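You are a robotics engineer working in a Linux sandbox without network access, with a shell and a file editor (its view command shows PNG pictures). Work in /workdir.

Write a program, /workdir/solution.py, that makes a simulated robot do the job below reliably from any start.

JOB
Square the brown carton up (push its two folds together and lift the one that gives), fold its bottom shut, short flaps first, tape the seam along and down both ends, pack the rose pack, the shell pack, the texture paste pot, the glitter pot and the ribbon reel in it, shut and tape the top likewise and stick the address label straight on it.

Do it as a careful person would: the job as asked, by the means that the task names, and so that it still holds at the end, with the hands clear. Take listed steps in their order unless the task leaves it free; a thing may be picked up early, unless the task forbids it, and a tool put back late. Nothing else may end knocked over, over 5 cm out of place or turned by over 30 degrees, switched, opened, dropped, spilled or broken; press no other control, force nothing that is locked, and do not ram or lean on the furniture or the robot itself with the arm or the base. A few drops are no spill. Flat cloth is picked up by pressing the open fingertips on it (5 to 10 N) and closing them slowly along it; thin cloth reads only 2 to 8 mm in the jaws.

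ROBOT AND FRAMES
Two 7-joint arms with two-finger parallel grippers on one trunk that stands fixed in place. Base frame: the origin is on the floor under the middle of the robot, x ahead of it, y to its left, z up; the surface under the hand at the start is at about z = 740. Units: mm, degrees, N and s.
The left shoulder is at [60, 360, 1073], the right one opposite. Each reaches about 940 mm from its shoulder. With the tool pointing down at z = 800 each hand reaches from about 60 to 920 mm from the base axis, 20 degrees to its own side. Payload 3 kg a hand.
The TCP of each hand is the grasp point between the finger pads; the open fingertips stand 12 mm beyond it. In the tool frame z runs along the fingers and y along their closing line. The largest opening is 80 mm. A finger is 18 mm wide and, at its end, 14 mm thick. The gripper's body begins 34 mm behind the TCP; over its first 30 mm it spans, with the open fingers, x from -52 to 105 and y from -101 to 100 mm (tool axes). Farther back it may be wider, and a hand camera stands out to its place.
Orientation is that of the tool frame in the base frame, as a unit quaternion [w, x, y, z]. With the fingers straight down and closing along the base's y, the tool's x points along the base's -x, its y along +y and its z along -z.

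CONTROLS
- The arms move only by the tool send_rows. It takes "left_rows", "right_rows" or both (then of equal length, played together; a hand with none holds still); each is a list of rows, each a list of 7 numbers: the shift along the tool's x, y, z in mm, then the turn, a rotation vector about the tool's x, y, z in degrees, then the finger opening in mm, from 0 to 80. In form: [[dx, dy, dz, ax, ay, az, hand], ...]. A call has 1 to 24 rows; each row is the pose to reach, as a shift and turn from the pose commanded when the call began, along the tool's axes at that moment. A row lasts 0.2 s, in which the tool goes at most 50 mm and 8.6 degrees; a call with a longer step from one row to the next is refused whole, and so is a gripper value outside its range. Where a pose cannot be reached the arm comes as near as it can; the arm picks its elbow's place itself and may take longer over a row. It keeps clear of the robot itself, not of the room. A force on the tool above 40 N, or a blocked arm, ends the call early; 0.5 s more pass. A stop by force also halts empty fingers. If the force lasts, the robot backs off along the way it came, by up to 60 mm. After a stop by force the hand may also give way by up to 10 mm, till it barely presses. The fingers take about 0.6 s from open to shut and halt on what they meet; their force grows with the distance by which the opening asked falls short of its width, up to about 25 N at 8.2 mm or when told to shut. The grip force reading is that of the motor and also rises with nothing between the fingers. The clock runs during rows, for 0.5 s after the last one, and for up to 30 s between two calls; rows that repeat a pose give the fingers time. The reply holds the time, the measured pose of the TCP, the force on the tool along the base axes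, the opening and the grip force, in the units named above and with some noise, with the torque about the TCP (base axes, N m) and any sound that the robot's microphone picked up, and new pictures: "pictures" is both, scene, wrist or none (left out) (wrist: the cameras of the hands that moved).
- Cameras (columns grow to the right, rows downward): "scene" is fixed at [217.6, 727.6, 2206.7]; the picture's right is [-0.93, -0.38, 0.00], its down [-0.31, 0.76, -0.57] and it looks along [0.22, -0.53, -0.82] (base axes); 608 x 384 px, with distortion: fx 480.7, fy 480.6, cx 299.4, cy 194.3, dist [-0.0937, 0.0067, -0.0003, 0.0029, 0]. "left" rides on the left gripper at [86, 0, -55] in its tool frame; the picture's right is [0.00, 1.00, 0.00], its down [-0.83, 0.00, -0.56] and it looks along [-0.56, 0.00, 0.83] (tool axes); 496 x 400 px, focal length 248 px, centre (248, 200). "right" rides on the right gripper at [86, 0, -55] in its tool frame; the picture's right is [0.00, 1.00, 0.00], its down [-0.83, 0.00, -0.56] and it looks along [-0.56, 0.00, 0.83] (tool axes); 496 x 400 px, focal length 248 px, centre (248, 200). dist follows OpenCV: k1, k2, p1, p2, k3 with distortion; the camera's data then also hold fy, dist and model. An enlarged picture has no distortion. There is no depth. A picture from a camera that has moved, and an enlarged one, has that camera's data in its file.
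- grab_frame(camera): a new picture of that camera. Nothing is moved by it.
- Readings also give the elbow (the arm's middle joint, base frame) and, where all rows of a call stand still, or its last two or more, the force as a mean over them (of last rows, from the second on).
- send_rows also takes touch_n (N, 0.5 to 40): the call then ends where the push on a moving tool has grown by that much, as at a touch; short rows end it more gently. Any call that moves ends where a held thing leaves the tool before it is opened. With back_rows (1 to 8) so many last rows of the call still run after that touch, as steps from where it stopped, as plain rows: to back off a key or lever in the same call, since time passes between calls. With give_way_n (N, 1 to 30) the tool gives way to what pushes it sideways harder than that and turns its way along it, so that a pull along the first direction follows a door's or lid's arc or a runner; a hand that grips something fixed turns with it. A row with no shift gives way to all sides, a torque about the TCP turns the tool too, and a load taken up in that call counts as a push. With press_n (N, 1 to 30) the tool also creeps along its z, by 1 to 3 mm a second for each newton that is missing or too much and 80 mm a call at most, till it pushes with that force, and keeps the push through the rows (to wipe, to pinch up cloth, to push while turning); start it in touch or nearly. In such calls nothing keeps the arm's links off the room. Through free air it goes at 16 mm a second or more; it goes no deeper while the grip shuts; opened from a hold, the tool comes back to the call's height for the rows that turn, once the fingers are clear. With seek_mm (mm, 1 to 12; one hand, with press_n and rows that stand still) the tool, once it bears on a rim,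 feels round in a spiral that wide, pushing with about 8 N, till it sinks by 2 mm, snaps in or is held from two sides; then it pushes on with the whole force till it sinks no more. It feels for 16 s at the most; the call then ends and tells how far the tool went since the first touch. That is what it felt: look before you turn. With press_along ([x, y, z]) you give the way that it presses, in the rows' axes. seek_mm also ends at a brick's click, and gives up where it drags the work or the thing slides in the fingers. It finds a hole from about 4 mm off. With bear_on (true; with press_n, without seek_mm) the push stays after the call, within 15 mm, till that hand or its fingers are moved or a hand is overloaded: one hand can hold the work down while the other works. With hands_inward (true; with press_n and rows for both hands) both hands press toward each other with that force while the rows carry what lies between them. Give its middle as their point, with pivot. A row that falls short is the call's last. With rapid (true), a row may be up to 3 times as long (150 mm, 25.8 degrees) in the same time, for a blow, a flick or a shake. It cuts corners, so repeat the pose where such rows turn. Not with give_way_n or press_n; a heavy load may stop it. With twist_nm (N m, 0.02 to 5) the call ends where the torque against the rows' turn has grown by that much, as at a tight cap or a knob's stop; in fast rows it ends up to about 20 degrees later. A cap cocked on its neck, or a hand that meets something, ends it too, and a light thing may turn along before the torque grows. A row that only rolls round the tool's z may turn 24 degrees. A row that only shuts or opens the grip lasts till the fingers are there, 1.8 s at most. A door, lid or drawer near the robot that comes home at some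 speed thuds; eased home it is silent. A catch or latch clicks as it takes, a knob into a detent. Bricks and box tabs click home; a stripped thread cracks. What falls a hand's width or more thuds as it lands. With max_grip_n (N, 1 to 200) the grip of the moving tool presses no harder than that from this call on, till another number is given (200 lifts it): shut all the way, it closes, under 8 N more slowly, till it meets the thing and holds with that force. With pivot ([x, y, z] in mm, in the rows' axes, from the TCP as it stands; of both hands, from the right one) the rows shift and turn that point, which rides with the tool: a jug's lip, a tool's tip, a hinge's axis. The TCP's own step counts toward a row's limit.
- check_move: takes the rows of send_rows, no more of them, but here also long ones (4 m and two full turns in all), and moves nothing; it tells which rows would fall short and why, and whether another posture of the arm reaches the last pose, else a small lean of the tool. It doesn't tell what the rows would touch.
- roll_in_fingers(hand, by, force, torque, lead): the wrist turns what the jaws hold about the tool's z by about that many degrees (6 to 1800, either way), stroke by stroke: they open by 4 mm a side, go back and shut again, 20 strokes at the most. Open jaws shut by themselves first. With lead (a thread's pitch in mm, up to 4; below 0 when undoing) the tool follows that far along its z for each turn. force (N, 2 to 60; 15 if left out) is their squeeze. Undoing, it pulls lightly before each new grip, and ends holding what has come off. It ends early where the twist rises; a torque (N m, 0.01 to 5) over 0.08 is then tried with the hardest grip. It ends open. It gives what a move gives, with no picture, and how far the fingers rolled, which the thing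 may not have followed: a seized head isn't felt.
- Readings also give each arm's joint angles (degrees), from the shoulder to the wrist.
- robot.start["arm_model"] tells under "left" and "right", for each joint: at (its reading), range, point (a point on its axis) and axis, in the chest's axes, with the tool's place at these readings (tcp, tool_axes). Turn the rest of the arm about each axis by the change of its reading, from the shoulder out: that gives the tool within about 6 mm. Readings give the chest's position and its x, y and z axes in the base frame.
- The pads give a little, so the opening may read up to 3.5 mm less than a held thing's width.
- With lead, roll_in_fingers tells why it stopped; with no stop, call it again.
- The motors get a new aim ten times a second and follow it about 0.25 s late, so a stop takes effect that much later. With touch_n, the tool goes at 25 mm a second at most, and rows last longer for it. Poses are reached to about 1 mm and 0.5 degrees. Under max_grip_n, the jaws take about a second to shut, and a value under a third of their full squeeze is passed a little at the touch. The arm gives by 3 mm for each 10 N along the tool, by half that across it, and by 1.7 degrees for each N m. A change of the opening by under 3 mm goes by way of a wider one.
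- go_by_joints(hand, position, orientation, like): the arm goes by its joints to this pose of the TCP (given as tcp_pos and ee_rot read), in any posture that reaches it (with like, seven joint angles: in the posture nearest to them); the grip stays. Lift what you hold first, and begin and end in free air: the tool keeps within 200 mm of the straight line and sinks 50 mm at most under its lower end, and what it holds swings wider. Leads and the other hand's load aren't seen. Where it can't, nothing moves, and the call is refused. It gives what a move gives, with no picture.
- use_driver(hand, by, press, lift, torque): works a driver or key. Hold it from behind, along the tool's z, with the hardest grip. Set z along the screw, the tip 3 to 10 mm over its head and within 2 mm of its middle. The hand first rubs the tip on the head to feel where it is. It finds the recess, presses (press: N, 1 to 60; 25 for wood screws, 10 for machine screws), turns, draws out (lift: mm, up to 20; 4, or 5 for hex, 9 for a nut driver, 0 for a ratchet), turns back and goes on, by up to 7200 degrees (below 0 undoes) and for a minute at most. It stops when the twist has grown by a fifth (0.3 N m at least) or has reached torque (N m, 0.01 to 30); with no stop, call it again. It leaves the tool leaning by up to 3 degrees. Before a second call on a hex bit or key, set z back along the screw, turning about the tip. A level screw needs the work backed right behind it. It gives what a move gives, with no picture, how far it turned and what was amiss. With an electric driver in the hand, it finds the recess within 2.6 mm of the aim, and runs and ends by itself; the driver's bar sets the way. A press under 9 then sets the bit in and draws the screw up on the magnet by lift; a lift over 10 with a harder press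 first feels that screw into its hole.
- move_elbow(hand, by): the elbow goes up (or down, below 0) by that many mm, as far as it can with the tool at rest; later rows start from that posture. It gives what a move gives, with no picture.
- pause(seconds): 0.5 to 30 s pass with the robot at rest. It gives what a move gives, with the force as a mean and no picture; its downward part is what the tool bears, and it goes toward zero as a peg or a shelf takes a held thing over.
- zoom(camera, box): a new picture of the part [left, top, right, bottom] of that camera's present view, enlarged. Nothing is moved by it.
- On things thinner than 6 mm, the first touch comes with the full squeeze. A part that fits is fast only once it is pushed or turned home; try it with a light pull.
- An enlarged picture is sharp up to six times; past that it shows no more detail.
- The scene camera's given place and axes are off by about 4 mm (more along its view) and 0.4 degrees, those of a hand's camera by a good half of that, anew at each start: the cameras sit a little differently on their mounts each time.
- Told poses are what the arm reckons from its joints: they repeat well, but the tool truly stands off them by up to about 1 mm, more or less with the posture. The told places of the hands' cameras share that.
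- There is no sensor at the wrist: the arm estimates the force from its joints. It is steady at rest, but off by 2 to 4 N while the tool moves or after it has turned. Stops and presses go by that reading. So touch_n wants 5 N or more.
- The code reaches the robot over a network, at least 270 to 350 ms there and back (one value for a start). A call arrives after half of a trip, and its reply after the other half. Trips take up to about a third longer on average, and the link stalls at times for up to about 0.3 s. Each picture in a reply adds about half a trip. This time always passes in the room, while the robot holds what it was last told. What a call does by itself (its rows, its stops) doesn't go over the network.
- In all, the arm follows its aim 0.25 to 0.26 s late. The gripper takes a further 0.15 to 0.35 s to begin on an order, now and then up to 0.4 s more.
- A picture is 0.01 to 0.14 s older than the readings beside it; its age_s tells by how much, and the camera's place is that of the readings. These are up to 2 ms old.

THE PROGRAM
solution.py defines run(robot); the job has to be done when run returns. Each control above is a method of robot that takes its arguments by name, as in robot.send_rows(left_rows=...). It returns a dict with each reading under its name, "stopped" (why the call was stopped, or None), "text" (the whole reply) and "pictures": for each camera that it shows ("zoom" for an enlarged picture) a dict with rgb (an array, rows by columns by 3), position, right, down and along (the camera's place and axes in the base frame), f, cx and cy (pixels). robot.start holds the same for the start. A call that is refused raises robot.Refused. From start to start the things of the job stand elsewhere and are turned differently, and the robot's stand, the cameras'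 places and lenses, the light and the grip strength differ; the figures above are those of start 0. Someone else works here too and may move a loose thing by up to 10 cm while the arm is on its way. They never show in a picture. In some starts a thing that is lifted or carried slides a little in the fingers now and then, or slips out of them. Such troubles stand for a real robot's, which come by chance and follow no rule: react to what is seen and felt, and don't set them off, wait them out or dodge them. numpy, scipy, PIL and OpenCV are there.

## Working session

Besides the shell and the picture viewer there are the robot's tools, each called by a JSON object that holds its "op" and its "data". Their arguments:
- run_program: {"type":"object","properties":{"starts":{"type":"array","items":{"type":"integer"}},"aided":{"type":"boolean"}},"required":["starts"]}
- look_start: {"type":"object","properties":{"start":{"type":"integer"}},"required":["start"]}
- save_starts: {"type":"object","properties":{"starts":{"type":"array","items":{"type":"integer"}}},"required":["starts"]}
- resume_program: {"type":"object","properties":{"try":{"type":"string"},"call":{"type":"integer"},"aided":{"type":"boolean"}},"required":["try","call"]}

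Start 0 reads:
time: 0.0
left_tcp_pos: [520.7, 176.1, 1003.6]
left_ee_rot: [0.001, 0.0, 1.0, 0.001]
left_force: [0.0, 0.0, 0.0]
left_wrist_torque: [0.0, 0.0, 0.0]
left_grip_width: 80.0
left_grip_force: 0.1
left_joint angles: [15.1, -4.0, 6.6, 133.9, 0.5, 50.0, 21.5]
left_elbow: [114.9, 335.1, 1394.1]
right_tcp_pos: [477.5, -366.9, 1062.9]
right_ee_rot: [-0.001, 0.0, 1.0, 0.0]
right_force: [0.0, 0.0, 0.0]
right_wrist_torque: [0.0, 0.0, 0.0]
right_grip_width: 80.0
right_grip_force: 0.1
right_joint angles: [-1.0, -22.0, 0.0, 143.0, 0.0, 59.1, -0.9]
right_elbow: [18.0, -359.0, 1397.0]
chest position: [0.0, -0.1, 1073.0]
chest axes: [[1.0, 0.0, 0.0], [0.0, 1.0, 0.0], [0.0, 0.0, 1.0]]
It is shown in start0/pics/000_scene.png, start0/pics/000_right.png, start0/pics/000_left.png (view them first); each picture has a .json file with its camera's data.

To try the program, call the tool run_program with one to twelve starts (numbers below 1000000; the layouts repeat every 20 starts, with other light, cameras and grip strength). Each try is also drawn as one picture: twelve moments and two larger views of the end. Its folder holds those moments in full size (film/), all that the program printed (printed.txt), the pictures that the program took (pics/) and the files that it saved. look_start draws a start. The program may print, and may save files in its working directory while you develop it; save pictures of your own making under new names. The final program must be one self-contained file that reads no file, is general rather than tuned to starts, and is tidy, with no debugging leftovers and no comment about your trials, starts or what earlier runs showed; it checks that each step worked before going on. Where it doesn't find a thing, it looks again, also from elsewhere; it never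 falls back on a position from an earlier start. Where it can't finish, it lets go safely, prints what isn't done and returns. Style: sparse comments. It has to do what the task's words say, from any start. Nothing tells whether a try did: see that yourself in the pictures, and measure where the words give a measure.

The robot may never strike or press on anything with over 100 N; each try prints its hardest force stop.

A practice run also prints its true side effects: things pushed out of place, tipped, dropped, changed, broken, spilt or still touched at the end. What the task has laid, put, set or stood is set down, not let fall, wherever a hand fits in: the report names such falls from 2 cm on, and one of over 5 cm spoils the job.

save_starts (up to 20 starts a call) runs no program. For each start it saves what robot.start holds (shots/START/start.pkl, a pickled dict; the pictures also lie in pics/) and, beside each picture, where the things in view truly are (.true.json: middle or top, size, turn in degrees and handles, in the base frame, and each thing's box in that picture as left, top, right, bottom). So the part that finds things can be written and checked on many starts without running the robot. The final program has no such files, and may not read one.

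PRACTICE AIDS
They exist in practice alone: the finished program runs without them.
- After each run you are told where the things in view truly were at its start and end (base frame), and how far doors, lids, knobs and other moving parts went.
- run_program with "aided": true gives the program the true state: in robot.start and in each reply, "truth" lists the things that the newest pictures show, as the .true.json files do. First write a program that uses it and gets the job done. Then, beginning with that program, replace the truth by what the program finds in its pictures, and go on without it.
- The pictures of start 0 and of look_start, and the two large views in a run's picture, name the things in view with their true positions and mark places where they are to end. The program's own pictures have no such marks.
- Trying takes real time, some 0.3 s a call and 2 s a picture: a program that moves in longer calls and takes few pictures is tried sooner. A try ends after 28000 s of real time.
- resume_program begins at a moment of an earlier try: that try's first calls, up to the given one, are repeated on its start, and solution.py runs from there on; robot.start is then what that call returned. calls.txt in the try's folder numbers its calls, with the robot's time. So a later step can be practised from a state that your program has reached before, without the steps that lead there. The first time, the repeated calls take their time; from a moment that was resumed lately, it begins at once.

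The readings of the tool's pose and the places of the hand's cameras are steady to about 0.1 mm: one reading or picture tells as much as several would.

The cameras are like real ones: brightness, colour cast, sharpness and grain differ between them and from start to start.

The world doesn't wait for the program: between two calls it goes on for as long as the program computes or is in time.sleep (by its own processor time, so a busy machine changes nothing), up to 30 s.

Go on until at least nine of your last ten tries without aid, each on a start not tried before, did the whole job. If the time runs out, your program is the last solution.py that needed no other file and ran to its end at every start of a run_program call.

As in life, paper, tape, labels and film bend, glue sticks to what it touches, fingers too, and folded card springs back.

```bash
cd /workdir; ls -laR . | head -50; nproc; free -g; python3 -V
```

```text
.:
total 16
drwxr-xr-x  4 agent agent 4096 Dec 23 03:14 .
drwxr-xr-x 22 root  root  4096 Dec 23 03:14 ..
drwxr-xr-x  2 agent agent 4096 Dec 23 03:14 pics
drwxr-xr-x  3 agent agent 4096 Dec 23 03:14 start0

./pics:
total 8
drwxr-xr-x 2 agent agent 4096 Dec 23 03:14 .
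drwxr-xr-x 4 agent agent 4096 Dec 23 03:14 ..

./start0:
total 12
drwxr-xr-x 3 agent agent 4096 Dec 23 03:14 .
drwxr-xr-x 4 agent agent 4096 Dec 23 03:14 ..
drwxr-xr-x 2 agent agent 4096 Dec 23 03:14 pics

./start0/pics:
total 956
drwxr-xr-x 2 agent agent   4096 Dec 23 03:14 .
drwxr-xr-x 3 agent agent   4096 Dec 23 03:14 ..
-rw-r--r-- 1 agent agent    193 Jan  1  1970 000_left.json
-rw-r--r-- 1 agent agent 316116 Jan  1  1970 000_left.png
-rw-r--r-- 1 agent agent    195 Jan  1  1970 000_right.json
-rw-r--r-- 1 agent agent 262898 Jan  1  1970 000_right.png
-rw-r--r-- 1 agent agent    276 Jan  1  1970 000_scene.json
-rw-r--r-- 1 agent agent 372052 Jan  1  1970 000_scene.png
2
               total        used        free      shared  buff/cache   available
Mem:               3           0           3           0           0           3
Swap:              0           0           0
Python 3.13.15
```

View /workdir/start0/pics/000_scene.png

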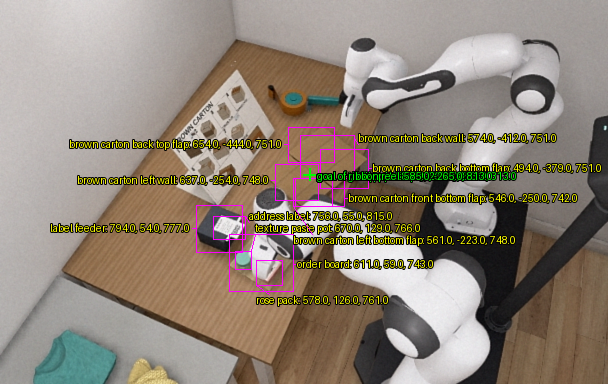

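View /workdir/start0/pics/000_left.png

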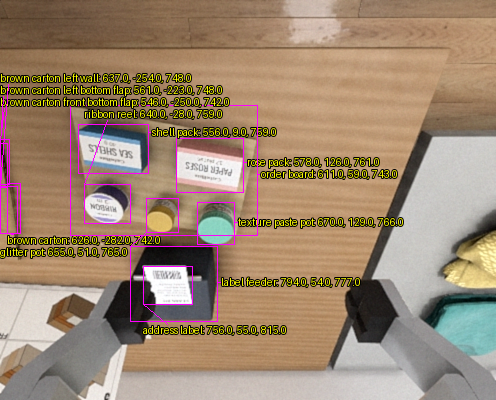

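View /workdir/start0/pics/000_right.png

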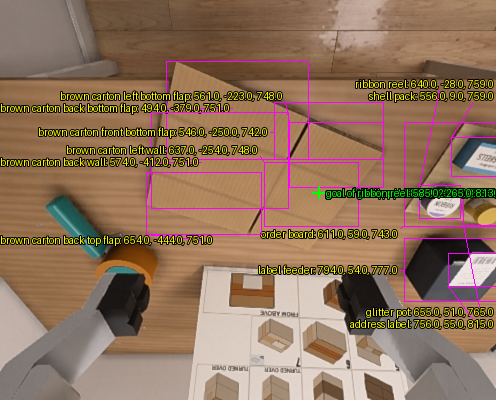

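{"op": "save_starts", "data": {"starts": [0,1,2,3,4,5,6,7,8,9,10,11,12,13,14,15,16,17,18,19]}}

```text
shots/0: start.pkl, pics/000_scene.true.json, pics/000_right.true.json, pics/000_left.true.json
shots/1: start.pkl, pics/000_scene.true.json, pics/000_right.true.json, pics/000_left.true.json
shots/2: start.pkl, pics/000_scene.true.json, pics/000_right.true.json, pics/000_left.true.json
shots/3: start.pkl, pics/000_scene.true.json, pics/000_right.true.json, pics/000_left.true.json
shots/4: start.pkl, pics/000_scene.true.json, pics/000_right.true.json, pics/000_left.true.json
shots/5: start.pkl, pics/000_scene.true.json, pics/000_right.true.json, pics/000_left.true.json
shots/6: start.pkl, pics/000_scene.true.json, pics/000_right.true.json, pics/000_left.true.json
shots/7: start.pkl, pics/000_scene.true.json, pics/000_right.true.json, pics/000_left.true.json
shots/8: start.pkl, pics/000_scene.true.json, pics/000_right.true.json, pics/000_left.true.json
shots/9: start.pkl, pics/000_scene.true.json, pics/000_right.true.json, pics/000_left.true.json
shots/10: start.pkl, pics/000_scene.true.json, pics/000_right.true.json, pics/000_left.true.json
shots/11: start.pkl, pics/000_scene.true.json, pics/000_right.true.json, pics/000_left.true.json
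shots/12: start.pkl, pics/000_scene.true.json, pics/000_right.true.json, pics/000_left.true.json
shots/13: start.pkl, pics/000_scene.true.json, pics/000_right.true.json, pics/000_left.true.json
shots/14: start.pkl, pics/000_scene.true.json, pics/000_right.true.json, pics/000_left.true.json
shots/15: start.pkl, pics/000_scene.true.json, pics/000_right.true.json, pics/000_left.true.json
shots/16: start.pkl, pics/000_scene.true.json, pics/000_right.true.json, pics/000_left.true.json
shots/17: start.pkl, pics/000_scene.true.json, pics/000_right.true.json, pics/000_left.true.json
shots/18: start.pkl, pics/000_scene.true.json, pics/000_right.true.json, pics/000_left.true.json
shots/19: start.pkl, pics/000_scene.true.json, pics/000_right.true.json, pics/000_left.true.json
```

```bash
cd /workdir; cat start0/pics/*.json; pip list 2>/dev/null
```

```text
{"position": [434.5, 175.4, 1058.3], "right": [-0.0009, 1.0, 0.0005], "down": [0.8257, 0.0005, 0.5641], "along": [0.5641, 0.0009, -0.8257], "f": 248.0, "cx": 248.0, "cy": 200.0, "age_s": 0.089}{"position": [391.9, -367.2, 1117.4], "right": [0.0002, 1.0, -0.0005], "down": [0.8271, 0.0001, 0.5621], "along": [0.5621, -0.0006, -0.8271], "f": 248.0, "cx": 248.0, "cy": 200.0, "age_s": 0.094}{"position": [217.6, 727.6, 2206.7], "right": [-0.9257, -0.3782, 0.0], "down": [-0.3102, 0.7593, -0.5721], "along": [0.2164, -0.5296, -0.8202], "f": 480.7, "cx": 299.4, "cy": 194.3, "fy": 480.6, "dist": [-0.0937, 0.0067, -0.0003, 0.0029, 0], "model": "radial", "age_s": 0.077}
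```

```bash
cd /workdir; ls shots/0/pics; python3 -c "
import json,pickle
for c in ['scene','right','left']:
    d=json.load(open(f'shots/0/pics/000_{c}.true.json'))
    print(c, type(d))
    if isinstance(d,dict):
        for k,v in d.items(): print(k,v)
    else:
        for v in d: print(v)
s=pickle.load(open('shots/0/start.pkl','rb'))
for k,v in s.items():
    if k!='pictures': print(k,':',v)
"; python3 -c "
import numpy,scipy,cv2,PIL;print(numpy.__version__,scipy.__version__,cv2.__version__,PIL.__version__)"; python3 -c "import matplotlib"; python3 -c "import mujoco"; which gcc g++
```

```text
000_left.json
000_left.png
000_left.true.json
000_right.json
000_right.png
000_right.true.json
000_scene.json
000_scene.png
000_scene.true.json
scene <class 'dict'>
time_s 0.0
things [{'name': 'brown carton', 'centre': [626.0, -282.0, 742.0], 'size': [200.0, 101.0, 4.0], 'yaw': -112.0, 'tilt': 0, 'foot_top_z': [740.0, 743.0]}, {'name': 'rose pack', 'centre': [578.0, 126.0, 761.0], 'size': [80.0, 50.0, 30.0], 'yaw': -101.0, 'tilt': 0, 'foot_top_z': [746.0, 776.0], 'box': [256, 260, 282, 285]}, {'name': 'brown carton inside', 'top': [585.0, -265.0, 813.0], 'size': [188.0, 128.0], 'yaw': -112.0}, {'name': 'shell pack', 'centre': [556.0, 9.0, 759.0], 'size': [70.0, 45.0, 26.0], 'yaw': -101.0, 'tilt': 0, 'foot_top_z': [746.0, 772.0]}, {'name': 'texture paste pot', 'centre': [670.0, 129.0, 766.0], 'size': [52.0, 52.0, 40.0], 'yaw': -101.0, 'tilt': 0, 'foot_top_z': [746.0, 786.0], 'box': [235, 251, 251, 269]}, {'name': 'glitter pot', 'centre': [655.0, 51.0, 765.0], 'size': [38.0, 38.0, 38.0], 'yaw': -101.0, 'tilt': 0, 'foot_top_z': [746.0, 784.0]}, {'name': 'ribbon reel', 'centre': [640.0, -28.0, 759.0], 'size': [52.0, 52.0, 26.0], 'yaw': -101.0, 'tilt': 0, 'foot_top_z': [746.0, 772.0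]}, {'name': 'address label', 'centre': [756.0, 55.0, 815.0], 'size': [60.0, 90.0, 0.0], 'yaw': -91.0, 'tilt': 0, 'foot_top_z': [814.0, 816.0], 'box': [213, 216, 245, 239]}, {'name': 'order board', 'centre': [611.0, 59.0, 743.0], 'size': [230.0, 170.0, 6.0], 'yaw': -101.0, 'tilt': 0, 'foot_top_z': [740.0, 746.0], 'box': [229, 234, 293, 291]}, {'name': 'brown carton back bottom flap', 'centre': [494.0, -379.0, 751.0], 'handles': [[456.0, -399.0, 751.0]], 'moves': 'turns', 'axis': [-0.37, -0.93, 0.0], 'pivot': [527.0, -393.0, 751.0], 'now': 0.0, 'shut_open': [90.0, 0.0], 'box': [320, 149, 368, 188]}, {'name': 'brown carton back wall', 'centre': [574.0, -412.0, 751.0], 'moves': 'turns', 'axis': [-0.93, 0.37, 0.0], 'pivot': [536.0, -504.0, 749.0], 'now': 178.0, 'shut_open': [90.0, 0.0], 'box': [300, 135, 354, 178]}, {'name': 'brown carton front bottom flap', 'centre': [546.0, -250.0, 742.0], 'handles': [[533.0, -209.0, 742.0]], 'moves': 'turns', 'axis': [0.37, 0.93, 0.0], 'pivot': [579.0, -263.0, 742.0], 'now': 0.0, 'shut_open': [90.0, 0.0], 'box': [295, 178, 344, 206]}, {'name': 'brown carton left bottom flap', 'centre': [561.0, -223.0, 748.0], 'handles': [[527.0, -234.0, 749.0]], 'moves': 'turns', 'axis': [-0.37, -0.93, 0.03], 'pivot': [594.0, -236.0, 748.0], 'now': 0.0, 'shut_open': [90.0, 0.0], 'box': [293, 178, 332, 206]}, {'name': 'brown carton back top flap', 'centre': [654.0, -444.0, 751.0], 'handles': [[679.0, -454.0, 751.0]], 'moves': 'turns', 'axis': [0.37, 0.93, 0.0], 'pivot': [621.0, -431.0, 751.0], 'now': 0.0, 'shut_open': [90.0, 0.0], 'box': [288, 127, 334, 162]}, {'name': 'brown carton left wall', 'centre': [637.0, -254.0, 748.0], 'moves': 'turns', 'axis': [-0.93, 0.37, 0.0], 'pivot': [611.0, -319.0, 749.0], 'now': 2.0, 'shut_open': [90.0, 0.0], 'box': [275,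 164, 318, 200]}, {'name': 'label feeder', 'centre': [794.0, 54.0, 777.0], 'size': [120.0, 118.0, 75.0], 'yaw': -91.0, 'tilt': 0, 'foot_top_z': [740.0, 815.0], 'box': [196, 205, 242, 252]}]
right <class 'dict'>
time_s 0.0
things [{'name': 'brown carton', 'centre': [626.0, -282.0, 742.0], 'size': [200.0, 101.0, 4.0], 'yaw': -112.0, 'tilt': 0, 'foot_top_z': [740.0, 743.0]}, {'name': 'rose pack', 'centre': [578.0, 126.0, 761.0], 'size': [80.0, 50.0, 30.0], 'yaw': -101.0, 'tilt': 0, 'foot_top_z': [746.0, 776.0]}, {'name': 'brown carton inside', 'top': [585.0, -265.0, 813.0], 'size': [188.0, 128.0], 'yaw': -112.0}, {'name': 'shell pack', 'centre': [556.0, 9.0, 759.0], 'size': [70.0, 45.0, 26.0], 'yaw': -101.0, 'tilt': 0, 'foot_top_z': [746.0, 772.0], 'box': [451, 137, 496, 176]}, {'name': 'texture paste pot', 'centre': [670.0, 129.0, 766.0], 'size': [52.0, 52.0, 40.0], 'yaw': -101.0, 'tilt': 0, 'foot_top_z': [746.0, 786.0]}, {'name': 'glitter pot', 'centre': [655.0, 51.0, 765.0], 'size': [38.0, 38.0, 38.0], 'yaw': -101.0, 'tilt': 0, 'foot_top_z': [746.0, 784.0], 'box': [463, 196, 496, 225]}, {'name': 'ribbon reel', 'centre': [640.0, -28.0, 759.0], 'size': [52.0, 52.0, 26.0], 'yaw': -101.0, 'tilt': 0, 'foot_top_z': [746.0, 772.0], 'box': [419, 185, 460, 218]}, {'name': 'address label', 'centre': [756.0, 55.0, 815.0], 'size': [60.0, 90.0, 0.0], 'yaw': -91.0, 'tilt': 0, 'foot_top_z': [814.0, 816.0], 'box': [448, 253, 496, 286]}, {'name': 'order board', 'centre': [611.0, 59.0, 743.0], 'size': [230.0, 170.0, 6.0], 'yaw': -101.0, 'tilt': 0, 'foot_top_z': [740.0, 746.0], 'box': [404, 122, 496, 226]}, {'name': 'brown carton back bottom flap', 'centre': [494.0, -379.0, 751.0], 'handles': [[456.0, -399.0, 751.0]], 'moves': 'turns', 'axis': [-0.37, -0.93, 0.0], 'pivot': [527.0, -393.0,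 751.0], 'now': 0.0, 'shut_open': [90.0, 0.0], 'box': [166, 61, 308, 159]}, {'name': 'brown carton back wall', 'centre': [574.0, -412.0, 751.0], 'moves': 'turns', 'axis': [-0.93, 0.37, 0.0], 'pivot': [536.0, -504.0, 749.0], 'now': 178.0, 'shut_open': [90.0, 0.0], 'box': [151, 112, 288, 208]}, {'name': 'brown carton front bottom flap', 'centre': [546.0, -250.0, 742.0], 'handles': [[533.0, -209.0, 742.0]], 'moves': 'turns', 'axis': [0.37, 0.93, 0.0], 'pivot': [579.0, -263.0, 742.0], 'now': 0.0, 'shut_open': [90.0, 0.0], 'box': [274, 102, 383, 159]}, {'name': 'brown carton left bottom flap', 'centre': [561.0, -223.0, 748.0], 'handles': [[527.0, -234.0, 749.0]], 'moves': 'turns', 'axis': [-0.37, -0.93, 0.03], 'pivot': [594.0, -236.0, 748.0], 'now': 0.0, 'shut_open': [90.0, 0.0], 'box': [289, 122, 383, 187]}, {'name': 'brown carton back top flap', 'centre': [654.0, -444.0, 751.0], 'handles': [[679.0, -454.0, 751.0]], 'moves': 'turns', 'axis': [0.37, 0.93, 0.0], 'pivot': [621.0, -431.0, 751.0], 'now': 0.0, 'shut_open': [90.0, 0.0], 'box': [146, 172, 261, 234]}, {'name': 'brown carton left wall', 'centre': [637.0, -254.0, 748.0], 'moves': 'turns', 'axis': [-0.93, 0.37, 0.0], 'pivot': [611.0, -319.0, 749.0], 'now': 2.0, 'shut_open': [90.0, 0.0], 'box': [264, 162, 358, 226]}, {'name': 'label feeder', 'centre': [794.0, 54.0, 777.0], 'size': [120.0, 118.0, 75.0], 'yaw': -91.0, 'tilt': 0, 'foot_top_z': [740.0, 815.0], 'box': [404, 238, 496, 301]}]
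left <class 'dict'>
time_s 0.0
things [{'name': 'brown carton', 'centre': [626.0, -282.0, 742.0], 'size': [200.0, 101.0, 4.0], 'yaw': -112.0, 'tilt': 0, 'foot_top_z': [740.0, 743.0], 'box': [7, 183, 20, 233]}, {'name': 'rose pack', 'centre': [578.0, 126.0, 761.0], 'size': [80.0, 50.0, 30.0], 'yaw': -101.0, 'tilt': 0, 'foot_top_z': [746.0, 776.0], 'box': [176, 138, 243, 192]}, {'name': 'brown carton inside', 'top': [585.0, -265.0, 813.0], 'size': [188.0, 128.0], 'yaw': -112.0}, {'name': 'shell pack', 'centre': [556.0, 9.0, 759.0], 'size': [70.0, 45.0, 26.0], 'yaw': -101.0, 'tilt': 0, 'foot_top_z': [746.0, 772.0], 'box': [78, 124, 148, 173]}, {'name': 'texture paste pot', 'centre': [670.0, 129.0, 766.0], 'size': [52.0, 52.0, 40.0], 'yaw': -101.0, 'tilt': 0, 'foot_top_z': [746.0, 786.0], 'box': [197, 202, 234, 244]}, {'name': 'glitter pot', 'centre': [655.0, 51.0, 765.0], 'size': [38.0, 38.0, 38.0], 'yaw': -101.0, 'tilt': 0, 'foot_top_z': [746.0, 784.0], 'box': [146, 198, 178, 232]}, {'name': 'ribbon reel', 'centre': [640.0, -28.0, 759.0], 'size': [52.0, 52.0, 26.0], 'yaw': -101.0, 'tilt': 0, 'foot_top_z': [746.0, 772.0], 'box': [84, 184, 130, 223]}, {'name': 'address label', 'centre': [756.0, 55.0, 815.0], 'size': [60.0, 90.0, 0.0], 'yaw': -91.0, 'tilt': 0, 'foot_top_z': [814.0, 816.0], 'box': [143, 266, 192, 304]}, {'name': 'order board', 'centre': [611.0, 59.0, 743.0], 'size': [230.0, 170.0, 6.0], 'yaw': -101.0, 'tilt': 0, 'foot_top_z': [740.0, 746.0], 'box': [70, 105, 257, 235]}, {'name': 'brown carton back bottom flap', 'centre': [494.0, -379.0, 751.0], 'handles': [[456.0, -399.0, 751.0]], 'moves': 'turns', 'axis': [-0.37, -0.93, 0.0], 'pivot': [527.0, -393.0, 751.0], 'now': 0.0, 'shut_open': [90.0, 0.0]}, {'name': 'brown carton back wall', 'centre': [574.0, -412.0, 751.0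], 'moves': 'turns', 'axis': [-0.93, 0.37, 0.0], 'pivot': [536.0, -504.0, 749.0], 'now': 178.0, 'shut_open': [90.0, 0.0]}, {'name': 'brown carton front bottom flap', 'centre': [546.0, -250.0, 742.0], 'handles': [[533.0, -209.0, 742.0]], 'moves': 'turns', 'axis': [0.37, 0.93, 0.0], 'pivot': [579.0, -263.0, 742.0], 'now': 0.0, 'shut_open': [90.0, 0.0], 'box': [0, 139, 9, 184]}, {'name': 'brown carton left bottom flap', 'centre': [561.0, -223.0, 748.0], 'handles': [[527.0, -234.0, 749.0]], 'moves': 'turns', 'axis': [-0.37, -0.93, 0.03], 'pivot': [594.0, -236.0, 748.0], 'now': 0.0, 'shut_open': [90.0, 0.0], 'box': [0, 143, 7, 187]}, {'name': 'brown carton back top flap', 'centre': [654.0, -444.0, 751.0], 'handles': [[679.0, -454.0, 751.0]], 'moves': 'turns', 'axis': [0.37, 0.93, 0.0], 'pivot': [621.0, -431.0, 751.0], 'now': 0.0, 'shut_open': [90.0, 0.0]}, {'name': 'brown carton left wall', 'centre': [637.0, -254.0, 748.0], 'moves': 'turns', 'axis': [-0.93, 0.37, 0.0], 'pivot': [611.0, -319.0, 749.0], 'now': 2.0, 'shut_open': [90.0, 0.0], 'box': [0, 186, 17, 233]}, {'name': 'label feeder', 'centre': [794.0, 54.0, 777.0], 'size': [120.0, 118.0, 75.0], 'yaw': -91.0, 'tilt': 0, 'foot_top_z': [740.0, 815.0], 'box': [130, 246, 217, 321]}]
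stopped : None
text : time: 0.0
left_tcp_pos: [520.7, 176.1, 1003.6]
left_ee_rot: [0.001, 0.0, 1.0, 0.001]
left_force: [0.0, 0.0, 0.0]
left_wrist_torque: [0.0, 0.0, 0.0]
left_grip_width: 80.0
left_grip_force: 0.1
left_joint angles: [15.1, -4.0, 6.6, 133.9, 0.5, 50.0, 21.5]
left_elbow: [114.9, 335.1, 1394.1]
right_tcp_pos: [477.5, -366.9, 1062.9]
right_ee_rot: [-0.001, 0.0, 1.0, 0.0]
right_force: [0.0, 0.0, 0.0]
right_wrist_torque: [0.0, 0.0, 0.0]
right_grip_width: 80.0
right_grip_force: 0.1
right_joint angles: [-1.0, -22.0, 0.0, 143.0, 0.0, 59.1, -0.9]
right_elbow: [18.0, -359.0, 1397.0]
chest position: [0.0, -0.1, 1073.0]
chest axes: [[1.0, 0.0, 0.0], [0.0, 1.0, 0.0], [0.0, 0.0, 1.0]]
time : 0.0
left_tcp_pos : [520.7, 176.1, 1003.6]
left_ee_rot : [0.001, 0.0, 1.0, 0.001]
left_force : [0.0, 0.0, 0.0]
left_wrist_torque : [0.0, 0.0, 0.0]
left_grip_width : 80.0
left_grip_force : 0.1
left_joint angles : [15.1, -4.0, 6.6, 133.9, 0.5, 50.0, 21.5]
left_elbow : [114.9, 335.1, 1394.1]
right_tcp_pos : [477.5, -366.9, 1062.9]
right_ee_rot : [-0.001, 0.0, 1.0, 0.0]
right_force : [0.0, 0.0, 0.0]
right_wrist_torque : [0.0, 0.0, 0.0]
right_grip_width : 80.0
right_grip_force : 0.1
right_joint angles : [-1.0, -22.0, 0.0, 143.0, 0.0, 59.1, -0.9]
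right_elbow : [18.0, -359.0, 1397.0]
chest position : [0.0, -0.1, 1073.0]
chest axes : [[1.0, 0.0, 0.0], [0.0, 1.0, 0.0], [0.0, 0.0, 1.0]]
arm_model : {'left': {'at': [15.12, -3.96, 6.65, 133.88, 0.49, 50.02, 21.48], 'range': [[-164.0, 164.0], [-99.0, 99.0], [-164.0, 164.0], [6.0, 174.0], [-164.0, 164.0], [-33.0, 179.0], [-209.0, 119.0]], 'point': [[60.0, 360.0, 0.0], [60.0, 360.0, 0.0], [38.9, 365.7, 315.2], [115.4, 335.1, 320.9], [438.5, 207.8, 137.6], [438.5, 207.8, 137.6], [520.6, 175.7, 30.7]], 'axis': [[0.0, 0.0, -1.0], [0.2609, 0.9654, 0.0], [0.0666, -0.018, -0.9976], [0.3706, 0.9287, 0.008], [-0.7139, 0.2794, 0.642], [0.3655, 0.9308, 0.0014], [-0.0012, -0.0011, 1.0]], 'slides': [False, False, False, False, False, False, False], 'tcp': [520.7, 175.8, -69.3], 'tool_axes': [[-1.0, -0.0007, -0.0012], [-0.0007, 1.0, 0.0011], [0.0012, 0.0011, -1.0]]}, 'right': {'at': [-0.96, -22.02, 0.01, 143.01, 0.01, 59.07, -0.92], 'range': [[-164.0, 164.0], [-99.0, 99.0], [-164.0, 164.0], [6.0, 174.0], [-164.0, 164.0], [-33.0, 179.0], [-209.0, 119.0]], 'point': [[60.0, -360.0, 0.0], [60.0, -360.0, 0.0], [-58.5, -358.0, 292.9], [18.0, -359.3, 323.9], [389.6, -365.5, 196.9], [389.6, -365.5, 196.9], [477.5, -366.9, 89.8]], 'axis': [[0.0, 0.0, 1.0], [0.0167, 0.9999, 0.0], [-0.3749, 0.0063, 0.927], [0.0166, 0.9999, 0.0], [0.8572, -0.0143, -0.5148], [0.0167, 0.9999, 0.0001], [-0.0009, 0.0002, -1.0]], 'slides': [False, False, False, False, False, False, False], 'tcp': [477.4, -366.9, -10.2], 'tool_axes': [[-1.0, 0.0007, 0.0009], [0.0007, 1.0, 0.0002], [-0.0009, 0.0002, -1.0]]}}
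2.3.5 1.16.1 4.12.0 12.3.0Traceback (most recent call last):
  File "<string>", line 1, in <module>
    import matplotlib
ModuleNotFoundError: No module named 'matplotlib'
which: no gcc in (/usr/local/sbin:/usr/local/bin:/usr/sbin:/usr/bin:/sbin:/bin)
which: no g++ in (/usr/local/sbin:/usr/local/bin:/usr/sbin:/usr/bin:/sbin:/bin)
```

{"op": "look_start", "data": {"start": 1}}

```text
time: 0.0
left_tcp_pos: [502.3, 268.7, 979.1]
left_ee_rot: [0.0, 0.0, 1.0, 0.0]
left_force: [0.0, 0.0, 0.0]
left_wrist_torque: [0.0, 0.0, 0.0]
left_grip_width: 80.0
left_grip_force: 0.1
left_joint angles: [6.7, -8.8, 5.0, 143.6, 1.1, 45.2, 10.9]
left_elbow: [92.0, 349.1, 1398.1]
right_tcp_pos: [596.4, -206.4, 980.1]
right_ee_rot: [-0.001, -0.001, 1.0, 0.0]
right_force: [0.0, 0.0, 0.0]
right_wrist_torque: [0.0, 0.0, 0.0]
right_grip_width: 80.0
right_grip_force: 0.1
right_joint angles: [10.2, 7.9, 5.9, 122.8, -1.0, 49.4, 16.6]
right_elbow: [180.9, -330.1, 1375.1]
chest position: [-0.0, 0.1, 1073.1]
chest axes: [[1.0, 0.0, 0.0], [0.0, 1.0, 0.0], [0.0, 0.0, 1.0]]
pictures: runs/002_start1/pics/000_scene.png, runs/002_start1/pics/000_right.png, runs/002_start1/pics/000_left.png
```

```bash
cd /workdir; mkdir -p w; python3 -c "
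from PIL import Image
for cam in ['scene','right','left']:
  for part in range(2):
    ims=[Image.open(f'shots/{i}/pics/000_{cam}.png') for i in range(part*10,part*10+10)]
    w,h=ims[0].size
    M=Image.new('RGB',(w*3,h*4))
    for i,im in enumerate(ims): M.paste(im,((i%3)*w,(i//3)*h))
    M.save(f'w/m_{cam}{part}.png')
"
python3 -c "
import json,pickle
for i in range(20):
    d=json.load(open(f'shots/{i}/pics/000_scene.true.json'))
    s=pickle.load(open(f'shots/{i}/start.pkl','rb'))
    T={t['name']:t for t in d['things']}
    print(i,len(T),s['left_tcp_pos'],s['right_tcp_pos'],s['chest position'])
    for n in T:
        if 'size' in T[n]: print('    ',n,T[n].get('centre',T[n].get('top')),T[n]['size'],T[n]['yaw'])
" | head -80
```

```text
0 16 [520.7, 176.1, 1003.6] [477.5, -366.9, 1062.9] [0.0, -0.1, 1073.0]
     brown carton [626.0, -282.0, 742.0] [200.0, 101.0, 4.0] -112.0
     rose pack [578.0, 126.0, 761.0] [80.0, 50.0, 30.0] -101.0
     brown carton inside [585.0, -265.0, 813.0] [188.0, 128.0] -112.0
     shell pack [556.0, 9.0, 759.0] [70.0, 45.0, 26.0] -101.0
     texture paste pot [670.0, 129.0, 766.0] [52.0, 52.0, 40.0] -101.0
     glitter pot [655.0, 51.0, 765.0] [38.0, 38.0, 38.0] -101.0
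     ribbon reel [640.0, -28.0, 759.0] [52.0, 52.0, 26.0] -101.0
     address label [756.0, 55.0, 815.0] [60.0, 90.0, 0.0] -91.0
     order board [611.0, 59.0, 743.0] [230.0, 170.0, 6.0] -101.0
     label feeder [794.0, 54.0, 777.0] [120.0, 118.0, 75.0] -91.0
1 16 [502.3, 268.7, 979.1] [596.4, -206.4, 980.1] [-0.0, 0.1, 1073.1]
     brown carton [657.0, -148.0, 742.0] [200.0, 101.0, 4.0] -114.0
     rose pack [599.0, 88.0, 761.0] [80.0, 50.0, 30.0] 86.0
     brown carton inside [616.0, -130.0, 813.0] [188.0, 128.0] -114.0
     shell pack [607.0, 208.0, 759.0] [70.0, 45.0, 26.0] 86.0
     texture paste pot [507.0, 74.0, 766.0] [52.0, 52.0, 40.0] 86.0
     glitter pot [513.0, 154.0, 765.0] [38.0, 38.0, 38.0] 86.0
     ribbon reel [518.0, 234.0, 759.0] [52.0, 52.0, 26.0] 86.0
     address label [708.0, 75.0, 815.0] [60.0, 90.0, 0.0] -83.0
2 16 [557.7, 218.0, 1041.4] [494.8, -285.2, 1069.8] [0.1, 0.0, 1073.1]
     brown carton [667.0, -186.0, 742.0] [200.0, 101.0, 4.0] -88.0
     rose pack [526.0, 189.0, 761.0] [80.0, 50.0, 30.0] -105.0
     brown carton inside [622.0, -188.0, 813.0] [188.0, 128.0] -88.0
     shell pack [496.0, 73.0, 759.0] [70.0, 45.0, 26.0] -105.0
     texture paste pot [618.0, 186.0, 766.0] [52.0, 52.0, 40.0] -105.0
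     glitter pot [598.0, 109.0, 765.0] [38.0, 38.0, 38.0] -105.0
     ribbon reel [578.0, 31.0, 759.0] [52.0, 52.0, 26.0] -105.0
     address label [735.0, 115.0, 815.0] [60.0, 90.0, 0.0] -71.0
     order board [555.0, 120.0, 743.0] [230.0, 170.0, 6.0] -105.0
     label feeder [771.0, 128.0, 777.0] [120.0, 118.0, 75.0] -71.0
3 16 [543.5, 91.2, 1004.4] [481.4, -354.5, 1030.0] [-0.0, 0.1, 1072.9]
     brown carton [622.0, -297.0, 742.0] [200.0, 101.0, 4.0] -95.0
     rose pack [668.0, -13.0, 761.0] [80.0, 50.0, 30.0] 109.0
     brown carton inside [578.0, -294.0, 813.0] [188.0, 128.0] -95.0
     shell pack [629.0, 100.0, 759.0] [70.0, 45.0, 26.0] 109.0
     texture paste pot [590.0, -61.0, 766.0] [52.0, 52.0, 40.0] 109.0
     glitter pot [564.0, 14.0, 765.0] [38.0, 38.0, 38.0] 109.0
     ribbon reel [537.0, 90.0, 759.0] [52.0, 52.0, 26.0] 109.0
     address label [778.0, 11.0, 815.0] [60.0, 90.0, 0.0] -103.0
     order board [606.0, 29.0, 743.0] [230.0, 170.0, 6.0] 109.0
     label feeder [815.0, 2.0, 777.0] [120.0, 118.0, 75.0] -103.0
4 16 [562.2, 275.0, 1086.2] [585.6, -177.0, 1057.4] [-0.0, -0.2, 1073.0]
     brown carton [600.0, -111.0, 742.0] [200.0, 101.0, 4.0] -103.0
     rose pack [567.0, 290.0, 761.0] [80.0, 50.0, 30.0] -93.0
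     brown carton inside [556.0, -101.0, 813.0] [188.0, 128.0] -103.0
     shell pack [561.0, 170.0, 759.0] [70.0, 45.0, 26.0] -93.0
     texture paste pot [658.0, 305.0, 766.0] [52.0, 52.0, 40.0] -93.0
     glitter pot [654.0, 226.0, 765.0] [38.0, 38.0, 38.0] -93.0
     ribbon reel [650.0, 146.0, 759.0] [52.0, 52.0, 26.0] -93.0
     address label [785.0, 159.0, 815.0] [60.0, 90.0, 0.0] -81.0
5 16 [676.7, 112.5, 1026.9] [561.3, -415.6, 991.0] [0.0, -0.1, 1073.3]
     rose pack [539.0, 110.0, 761.0] [80.0, 50.0, 30.0] 93.0
     brown carton inside [452.0, -285.0, 813.0] [188.0, 128.0] -84.0
     shell pack [532.0, 230.0, 759.0] [70.0, 45.0, 26.0] 93.0
     texture paste pot [450.0, 86.0, 766.0] [52.0, 52.0, 40.0] 93.0
     glitter pot [446.0, 166.0, 765.0] [38.0, 38.0, 38.0] 93.0
     ribbon reel [441.0, 246.0, 759.0] [52.0, 52.0, 26.0] 93.0
     address label [682.0, 38.0, 815.0] [60.0, 90.0, 0.0] -81.0
     label feeder [720.0, 44.0, 777.0] [120.0, 118.0, 75.0] -81.0
     teal tape gun [597.0, -630.0, 769.0] [307.0, 125.0, 58.0] -9.0
6 16 [480.5, 65.1, 1021.2] [452.2, -297.1, 1006.0] [-0.1, 0.0, 1073.0]
     brown carton [639.0, -241.0, 742.0] [200.0, 101.0, 4.0] -60.0
     rose pack [685.0, -34.0, 761.0] [80.0, 50.0, 30.0] 85.0
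     brown carton inside [600.0, -263.0, 813.0] [188.0, 128.0] -60.0
     shell pack [696.0, 86.0, 759.0] [70.0, 45.0, 26.0] 85.0
     texture paste pot [594.0, -46.0, 766.0] [52.0, 52.0, 40.0] 85.0
     glitter pot [601.0, 34.0, 765.0] [38.0, 38.0, 38.0] 85.0
     ribbon reel [608.0, 114.0, 759.0] [52.0, 52.0, 26.0] 85.0
     address label [813.0, 58.0, 815.0] [60.0, 90.0, 0.0] -110.0
     order board [646.0, 30.0, 743.0] [230.0, 170.0, 6.0] 85.0
7 16 [489.0, 181.4, 979.8] [547.7, -166.7, 1010.7] [-0.0, 0.1, 1073.1]
     brown carton [518.0, -141.0, 742.0] [200.0, 101.0, 4.0] -89.0
     rose pack [438.0, 238.0, 761.0] [80.0, 50.0, 30.0] -85.0
     brown carton inside [474.0, -142.0, 813.0] [188.0, 128.0] -89.0
     shell pack [448.0, 118.0, 759.0] [70.0, 45.0, 26.0] -85.0
     texture paste pot [526.0, 265.0, 766.0] [52.0, 52.0, 40.0] -85.0
     glitter pot [533.0, 185.0, 765.0] [38.0, 38.0, 38.0] -85.0
     ribbon reel [539.0, 105.0, 759.0] [52.0, 52.0, 26.0] -85.0
     address label [641.0, 83.0, 815.0] [60.0, 90.0, 0.0] -66.0Exception ignored on flushing sys.stdout:
BrokenPipeError: [Errno 32] Broken pipe
```

View /workdir/w/m_scene0.png

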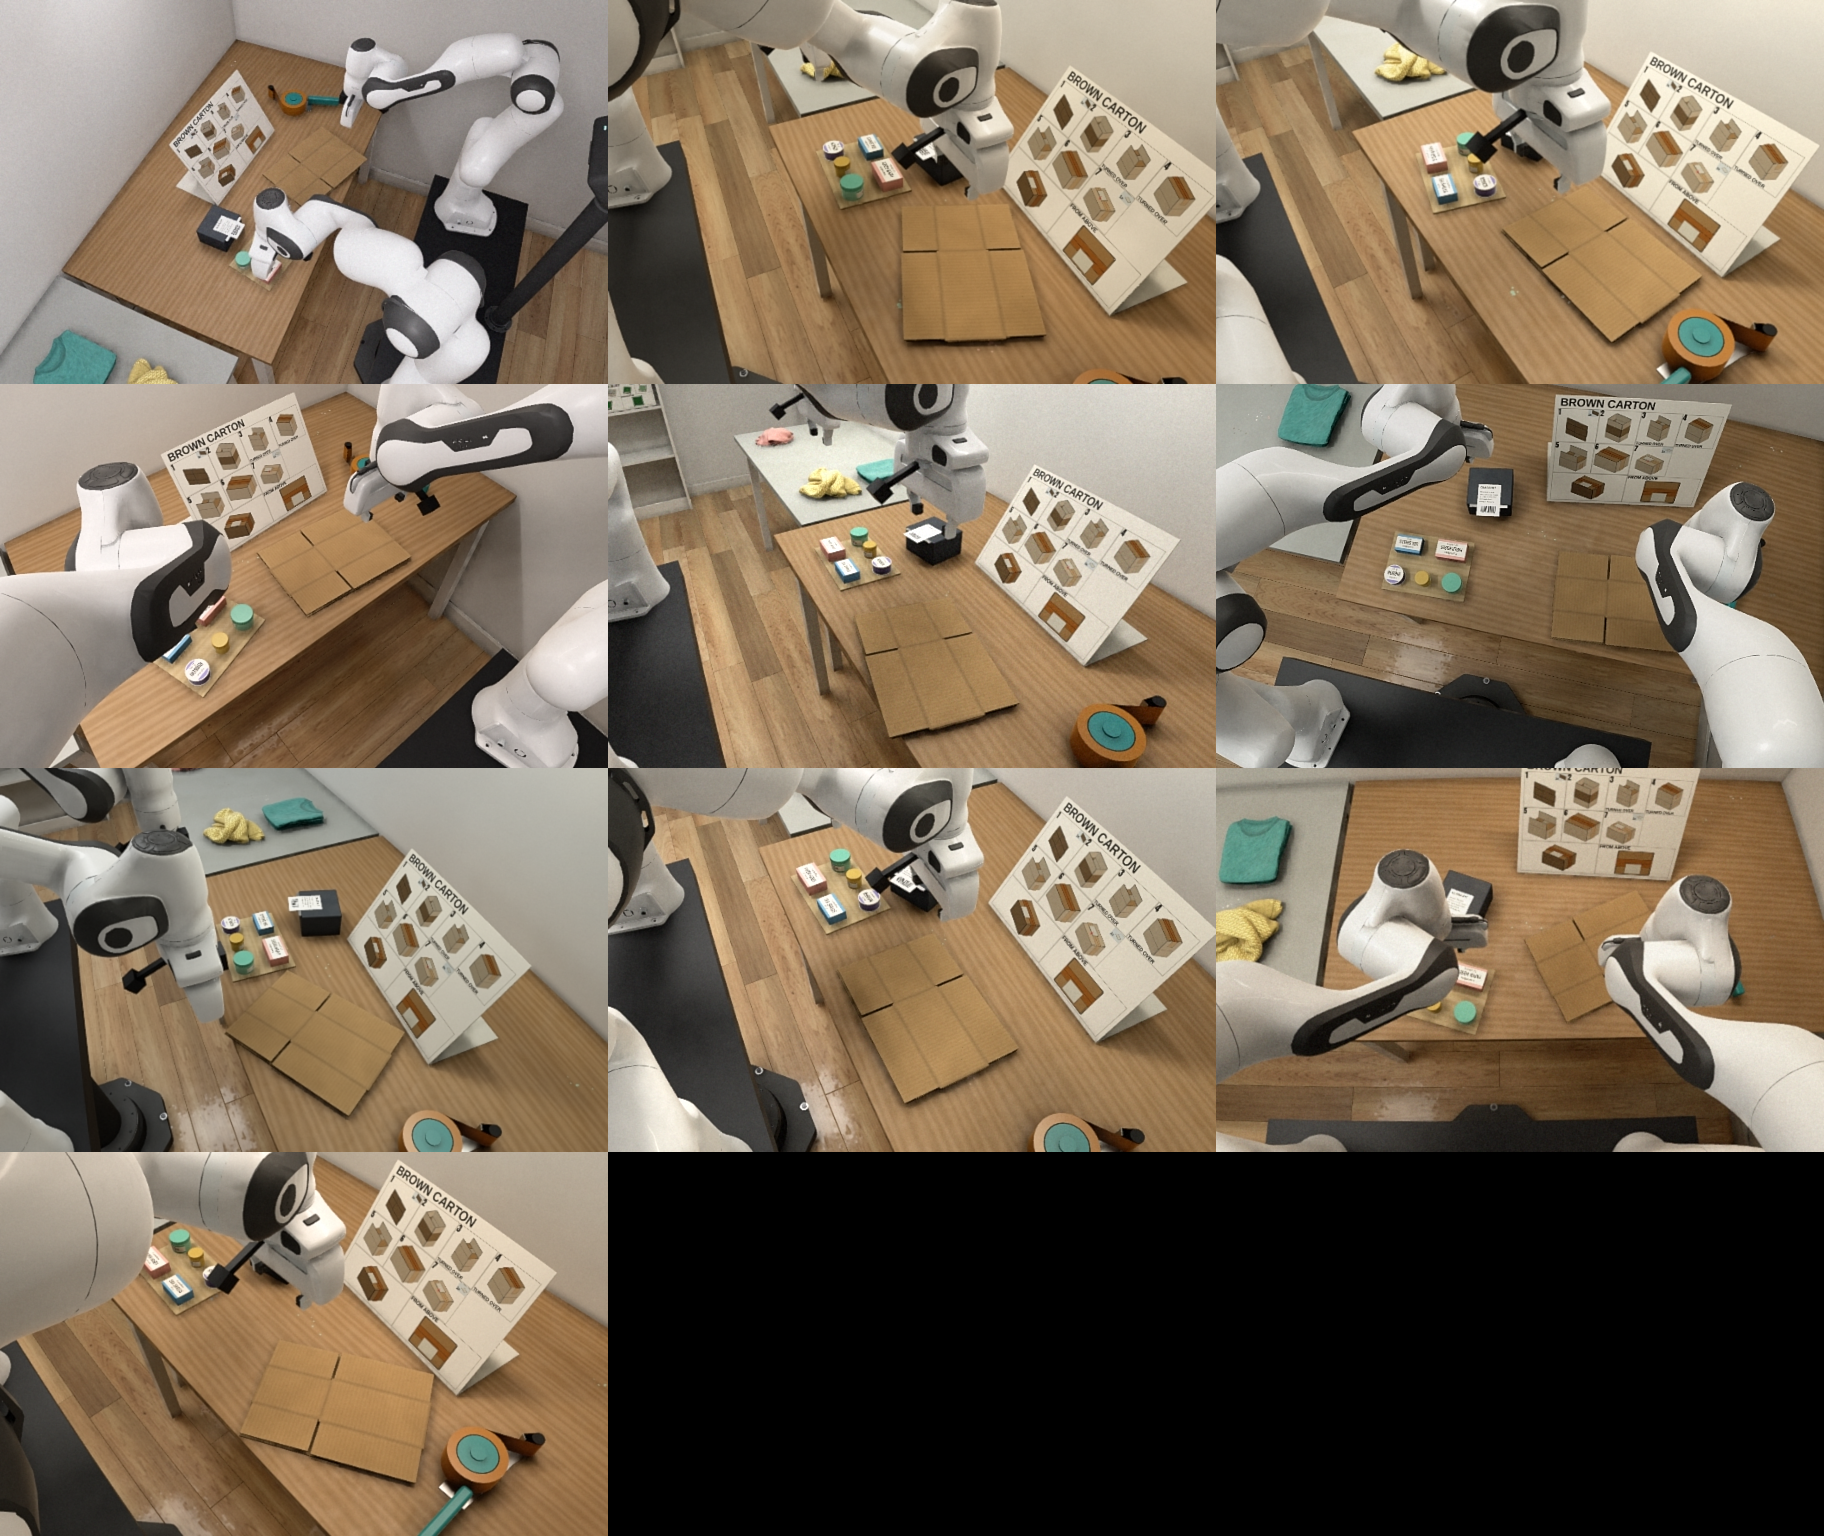

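```bash
cd /workdir; python3 -c "
import json,pickle
names=set()
for i in range(20):
    T={}
    for c in ['scene','left','right']:
        d=json.load(open(f'shots/{i}/pics/000_{c}.true.json'))
        T.update({t['name']:t for t in d['things']})
    names|=set(T)
    s=pickle.load(open(f'shots/{i}/start.pkl','rb'))
    def f(n):
        if n not in T: return '-'
        c=T[n].get('centre',T[n].get('top'))
        return '%4d %4d %3d y%4d'%(c[0],c[1],c[2],T[n]['yaw'])
    print(i,'| C',f('brown carton'),'| B',f('order board'),'| F',f('label feeder'),'| G',f('teal tape gun'),'| cam',[int(x) for x in s['pictures']['scene']['position']])
print(names)
seen=set()
for i in range(20):
    for c in ['scene','left','right']:
        d=json.load(open(f'shots/{i}/pics/000_{c}.true.json'))
        for t in d['things']:
            if t['name'] not in seen and i>0: print(i,t)
            seen.add(t['name'])
"
cat > solution.py <<'E'
import numpy as np
def run(robot):
    robot.zoom(camera='scene',box=[325,0,525,126])
    robot.zoom(camera='scene',box=[330,5,430,68])
    robot.zoom(camera='scene',box=[420,5,520,68])
    robot.zoom(camera='scene',box=[330,58,430,121])
    robot.zoom(camera='scene',box=[410,58,510,121])
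    robot.zoom(camera='scene',box=[225,75,325,138])
E
```

```text
0 | C  626 -282 742 y-112 | B  611   59 743 y-101 | F  794   54 777 y -91 | G - | cam [217, 727, 2206]
1 | C  657 -148 742 y-114 | B - | F - | G - | cam [269, -712, 1465]
2 | C  667 -186 742 y -88 | B  555  120 743 y-105 | F  771  128 777 y -71 | G - | cam [183, -693, 1480]
3 | C  622 -297 742 y -95 | B  606   29 743 y 109 | F  815    2 777 y-103 | G - | cam [116, 154, 1576]
4 | C  600 -111 742 y-103 | B - | F - | G - | cam [253, -669, 1354]
5 | C - | B - | F  720   44 777 y -81 | G  597 -630 769 y  -9 | cam [243, -135, 1803]
6 | C  639 -241 742 y -60 | B  646   30 743 y  85 | F - | G - | cam [420, -759, 1533]
7 | C  518 -141 742 y -89 | B  488  181 743 y -85 | F  676   99 777 y -66 | G - | cam [259, -650, 1545]
8 | C  534 -247 742 y -66 | B  472   97 743 y  74 | F  696   46 777 y-111 | G - | cam [164, -70, 1770]
9 | C - | B  571  316 743 y -93 | F - | G - | cam [196, -524, 1568]
10 | C  552 -224 742 y-104 | B - | F - | G - | cam [325, -711, 1515]
11 | C  618 -166 742 y-103 | B - | F - | G - | cam [322, -727, 1404]
12 | C  680 -123 742 y -98 | B  586  155 743 y-104 | F - | G - | cam [266, -594, 1572]
13 | C  640 -146 742 y -98 | B  571  199 743 y  97 | F - | G - | cam [-223, 618, 2179]
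14 | C - | B  467  341 743 y  84 | F - | G - | cam [376, -675, 1383]
15 | C - | B - | F  679   52 777 y-110 | G - | cam [-53, -629, 1459]
16 | C  557 -235 742 y -17 | B  528  212 743 y  66 | F  751   96 777 y -82 | G - | cam [0, -634, 1360]
17 | C  601 -227 742 y -76 | B  514  107 743 y -90 | F  728   45 777 y-108 | G - | cam [68, 717, 2212]
18 | C  730 -287 742 y-120 | B  601   66 743 y  88 | F  790   15 777 y -62 | G - | cam [52, 845, 2095]
19 | C  503 -135 742 y-112 | B  437  272 743 y 105 | F - | G - | cam [329, -665, 1592]
{'order board', 'rose pack', 'brown carton right bottom flap', 'ribbon reel', 'glitter pot', 'brown carton right top flap', 'brown carton left bottom flap', 'brown carton front top flap', 'address label', 'brown carton back bottom flap', 'brown carton right wall', 'brown carton inside', 'teal tape gun', 'brown carton left wall', 'carton leaflet', 'label feeder', 'brown carton front bottom flap', 'brown carton back wall', 'brown carton back top flap', 'brown carton', 'shell pack', 'texture paste pot', 'brown carton left top flap'}
1 {'name': 'brown carton right wall', 'centre': [588.0, -304.0, 744.0], 'moves': 'turns', 'axis': [-0.91, 0.41, 0.0], 'pivot': [616.0, -240.0, 743.0], 'now': 2.0, 'shut_open': [90.0, 0.0], 'box': [339, 339, 396, 342]}
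1 {'name': 'brown carton right bottom flap', 'centre': [512.0, -270.0, 744.0], 'handles': [[497.0, -239.0, 743.0]], 'moves': 'turns', 'axis': [0.41, 0.91, -0.03], 'pivot': [545.0, -285.0, 744.0], 'now': -0.0, 'shut_open': [90.0, 0.0], 'box': [298, 340, 337, 342]}
4 {'name': 'brown carton front top flap', 'centre': [684.0, -131.0, 742.0], 'handles': [[710.0, -138.0, 742.0]], 'moves': 'turns', 'axis': [-0.23, -0.97, 0.0], 'pivot': [649.0, -123.0, 742.0], 'now': 0.0, 'shut_open': [90.0, 0.0], 'box': [337, 215, 365, 256]}
4 {'name': 'brown carton left top flap', 'centre': [687.0, -101.0, 748.0], 'handles': [[714.0, -107.0, 748.0]], 'moves': 'turns', 'axis': [0.23, 0.97, -0.03], 'pivot': [652.0, -93.0, 748.0], 'now': 0.0, 'shut_open': [90.0, 0.0], 'box': [314, 213, 364, 255]}
5 {'name': 'teal tape gun', 'centre': [597.0, -630.0, 769.0], 'size': [307.0, 125.0, 58.0], 'yaw': -9.0, 'tilt': 0, 'foot_top_z': [740.0, 798.0], 'handles': [[502.0, -633.0, 769.0]], 'box': [507, 154, 549, 225]}
10 {'name': 'brown carton right top flap', 'centre': [591.0, -409.0, 744.0], 'handles': [[617.0, -416.0, 744.0]], 'moves': 'turns', 'axis': [-0.24, -0.97, 0.03], 'pivot': [556.0, -401.0, 744.0], 'now': -0.0, 'shut_open': [90.0, 0.0], 'box': [357, 341, 387, 344]}
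14 {'name': 'carton leaflet', 'centre': [851.0, -35.0, 873.0], 'size': [420.0, 193.0, 265.0], 'yaw': -84.0, 'tilt': 0, 'foot_top_z': [740.0, 1005.0], 'box': [363, 119, 568, 319]}
```

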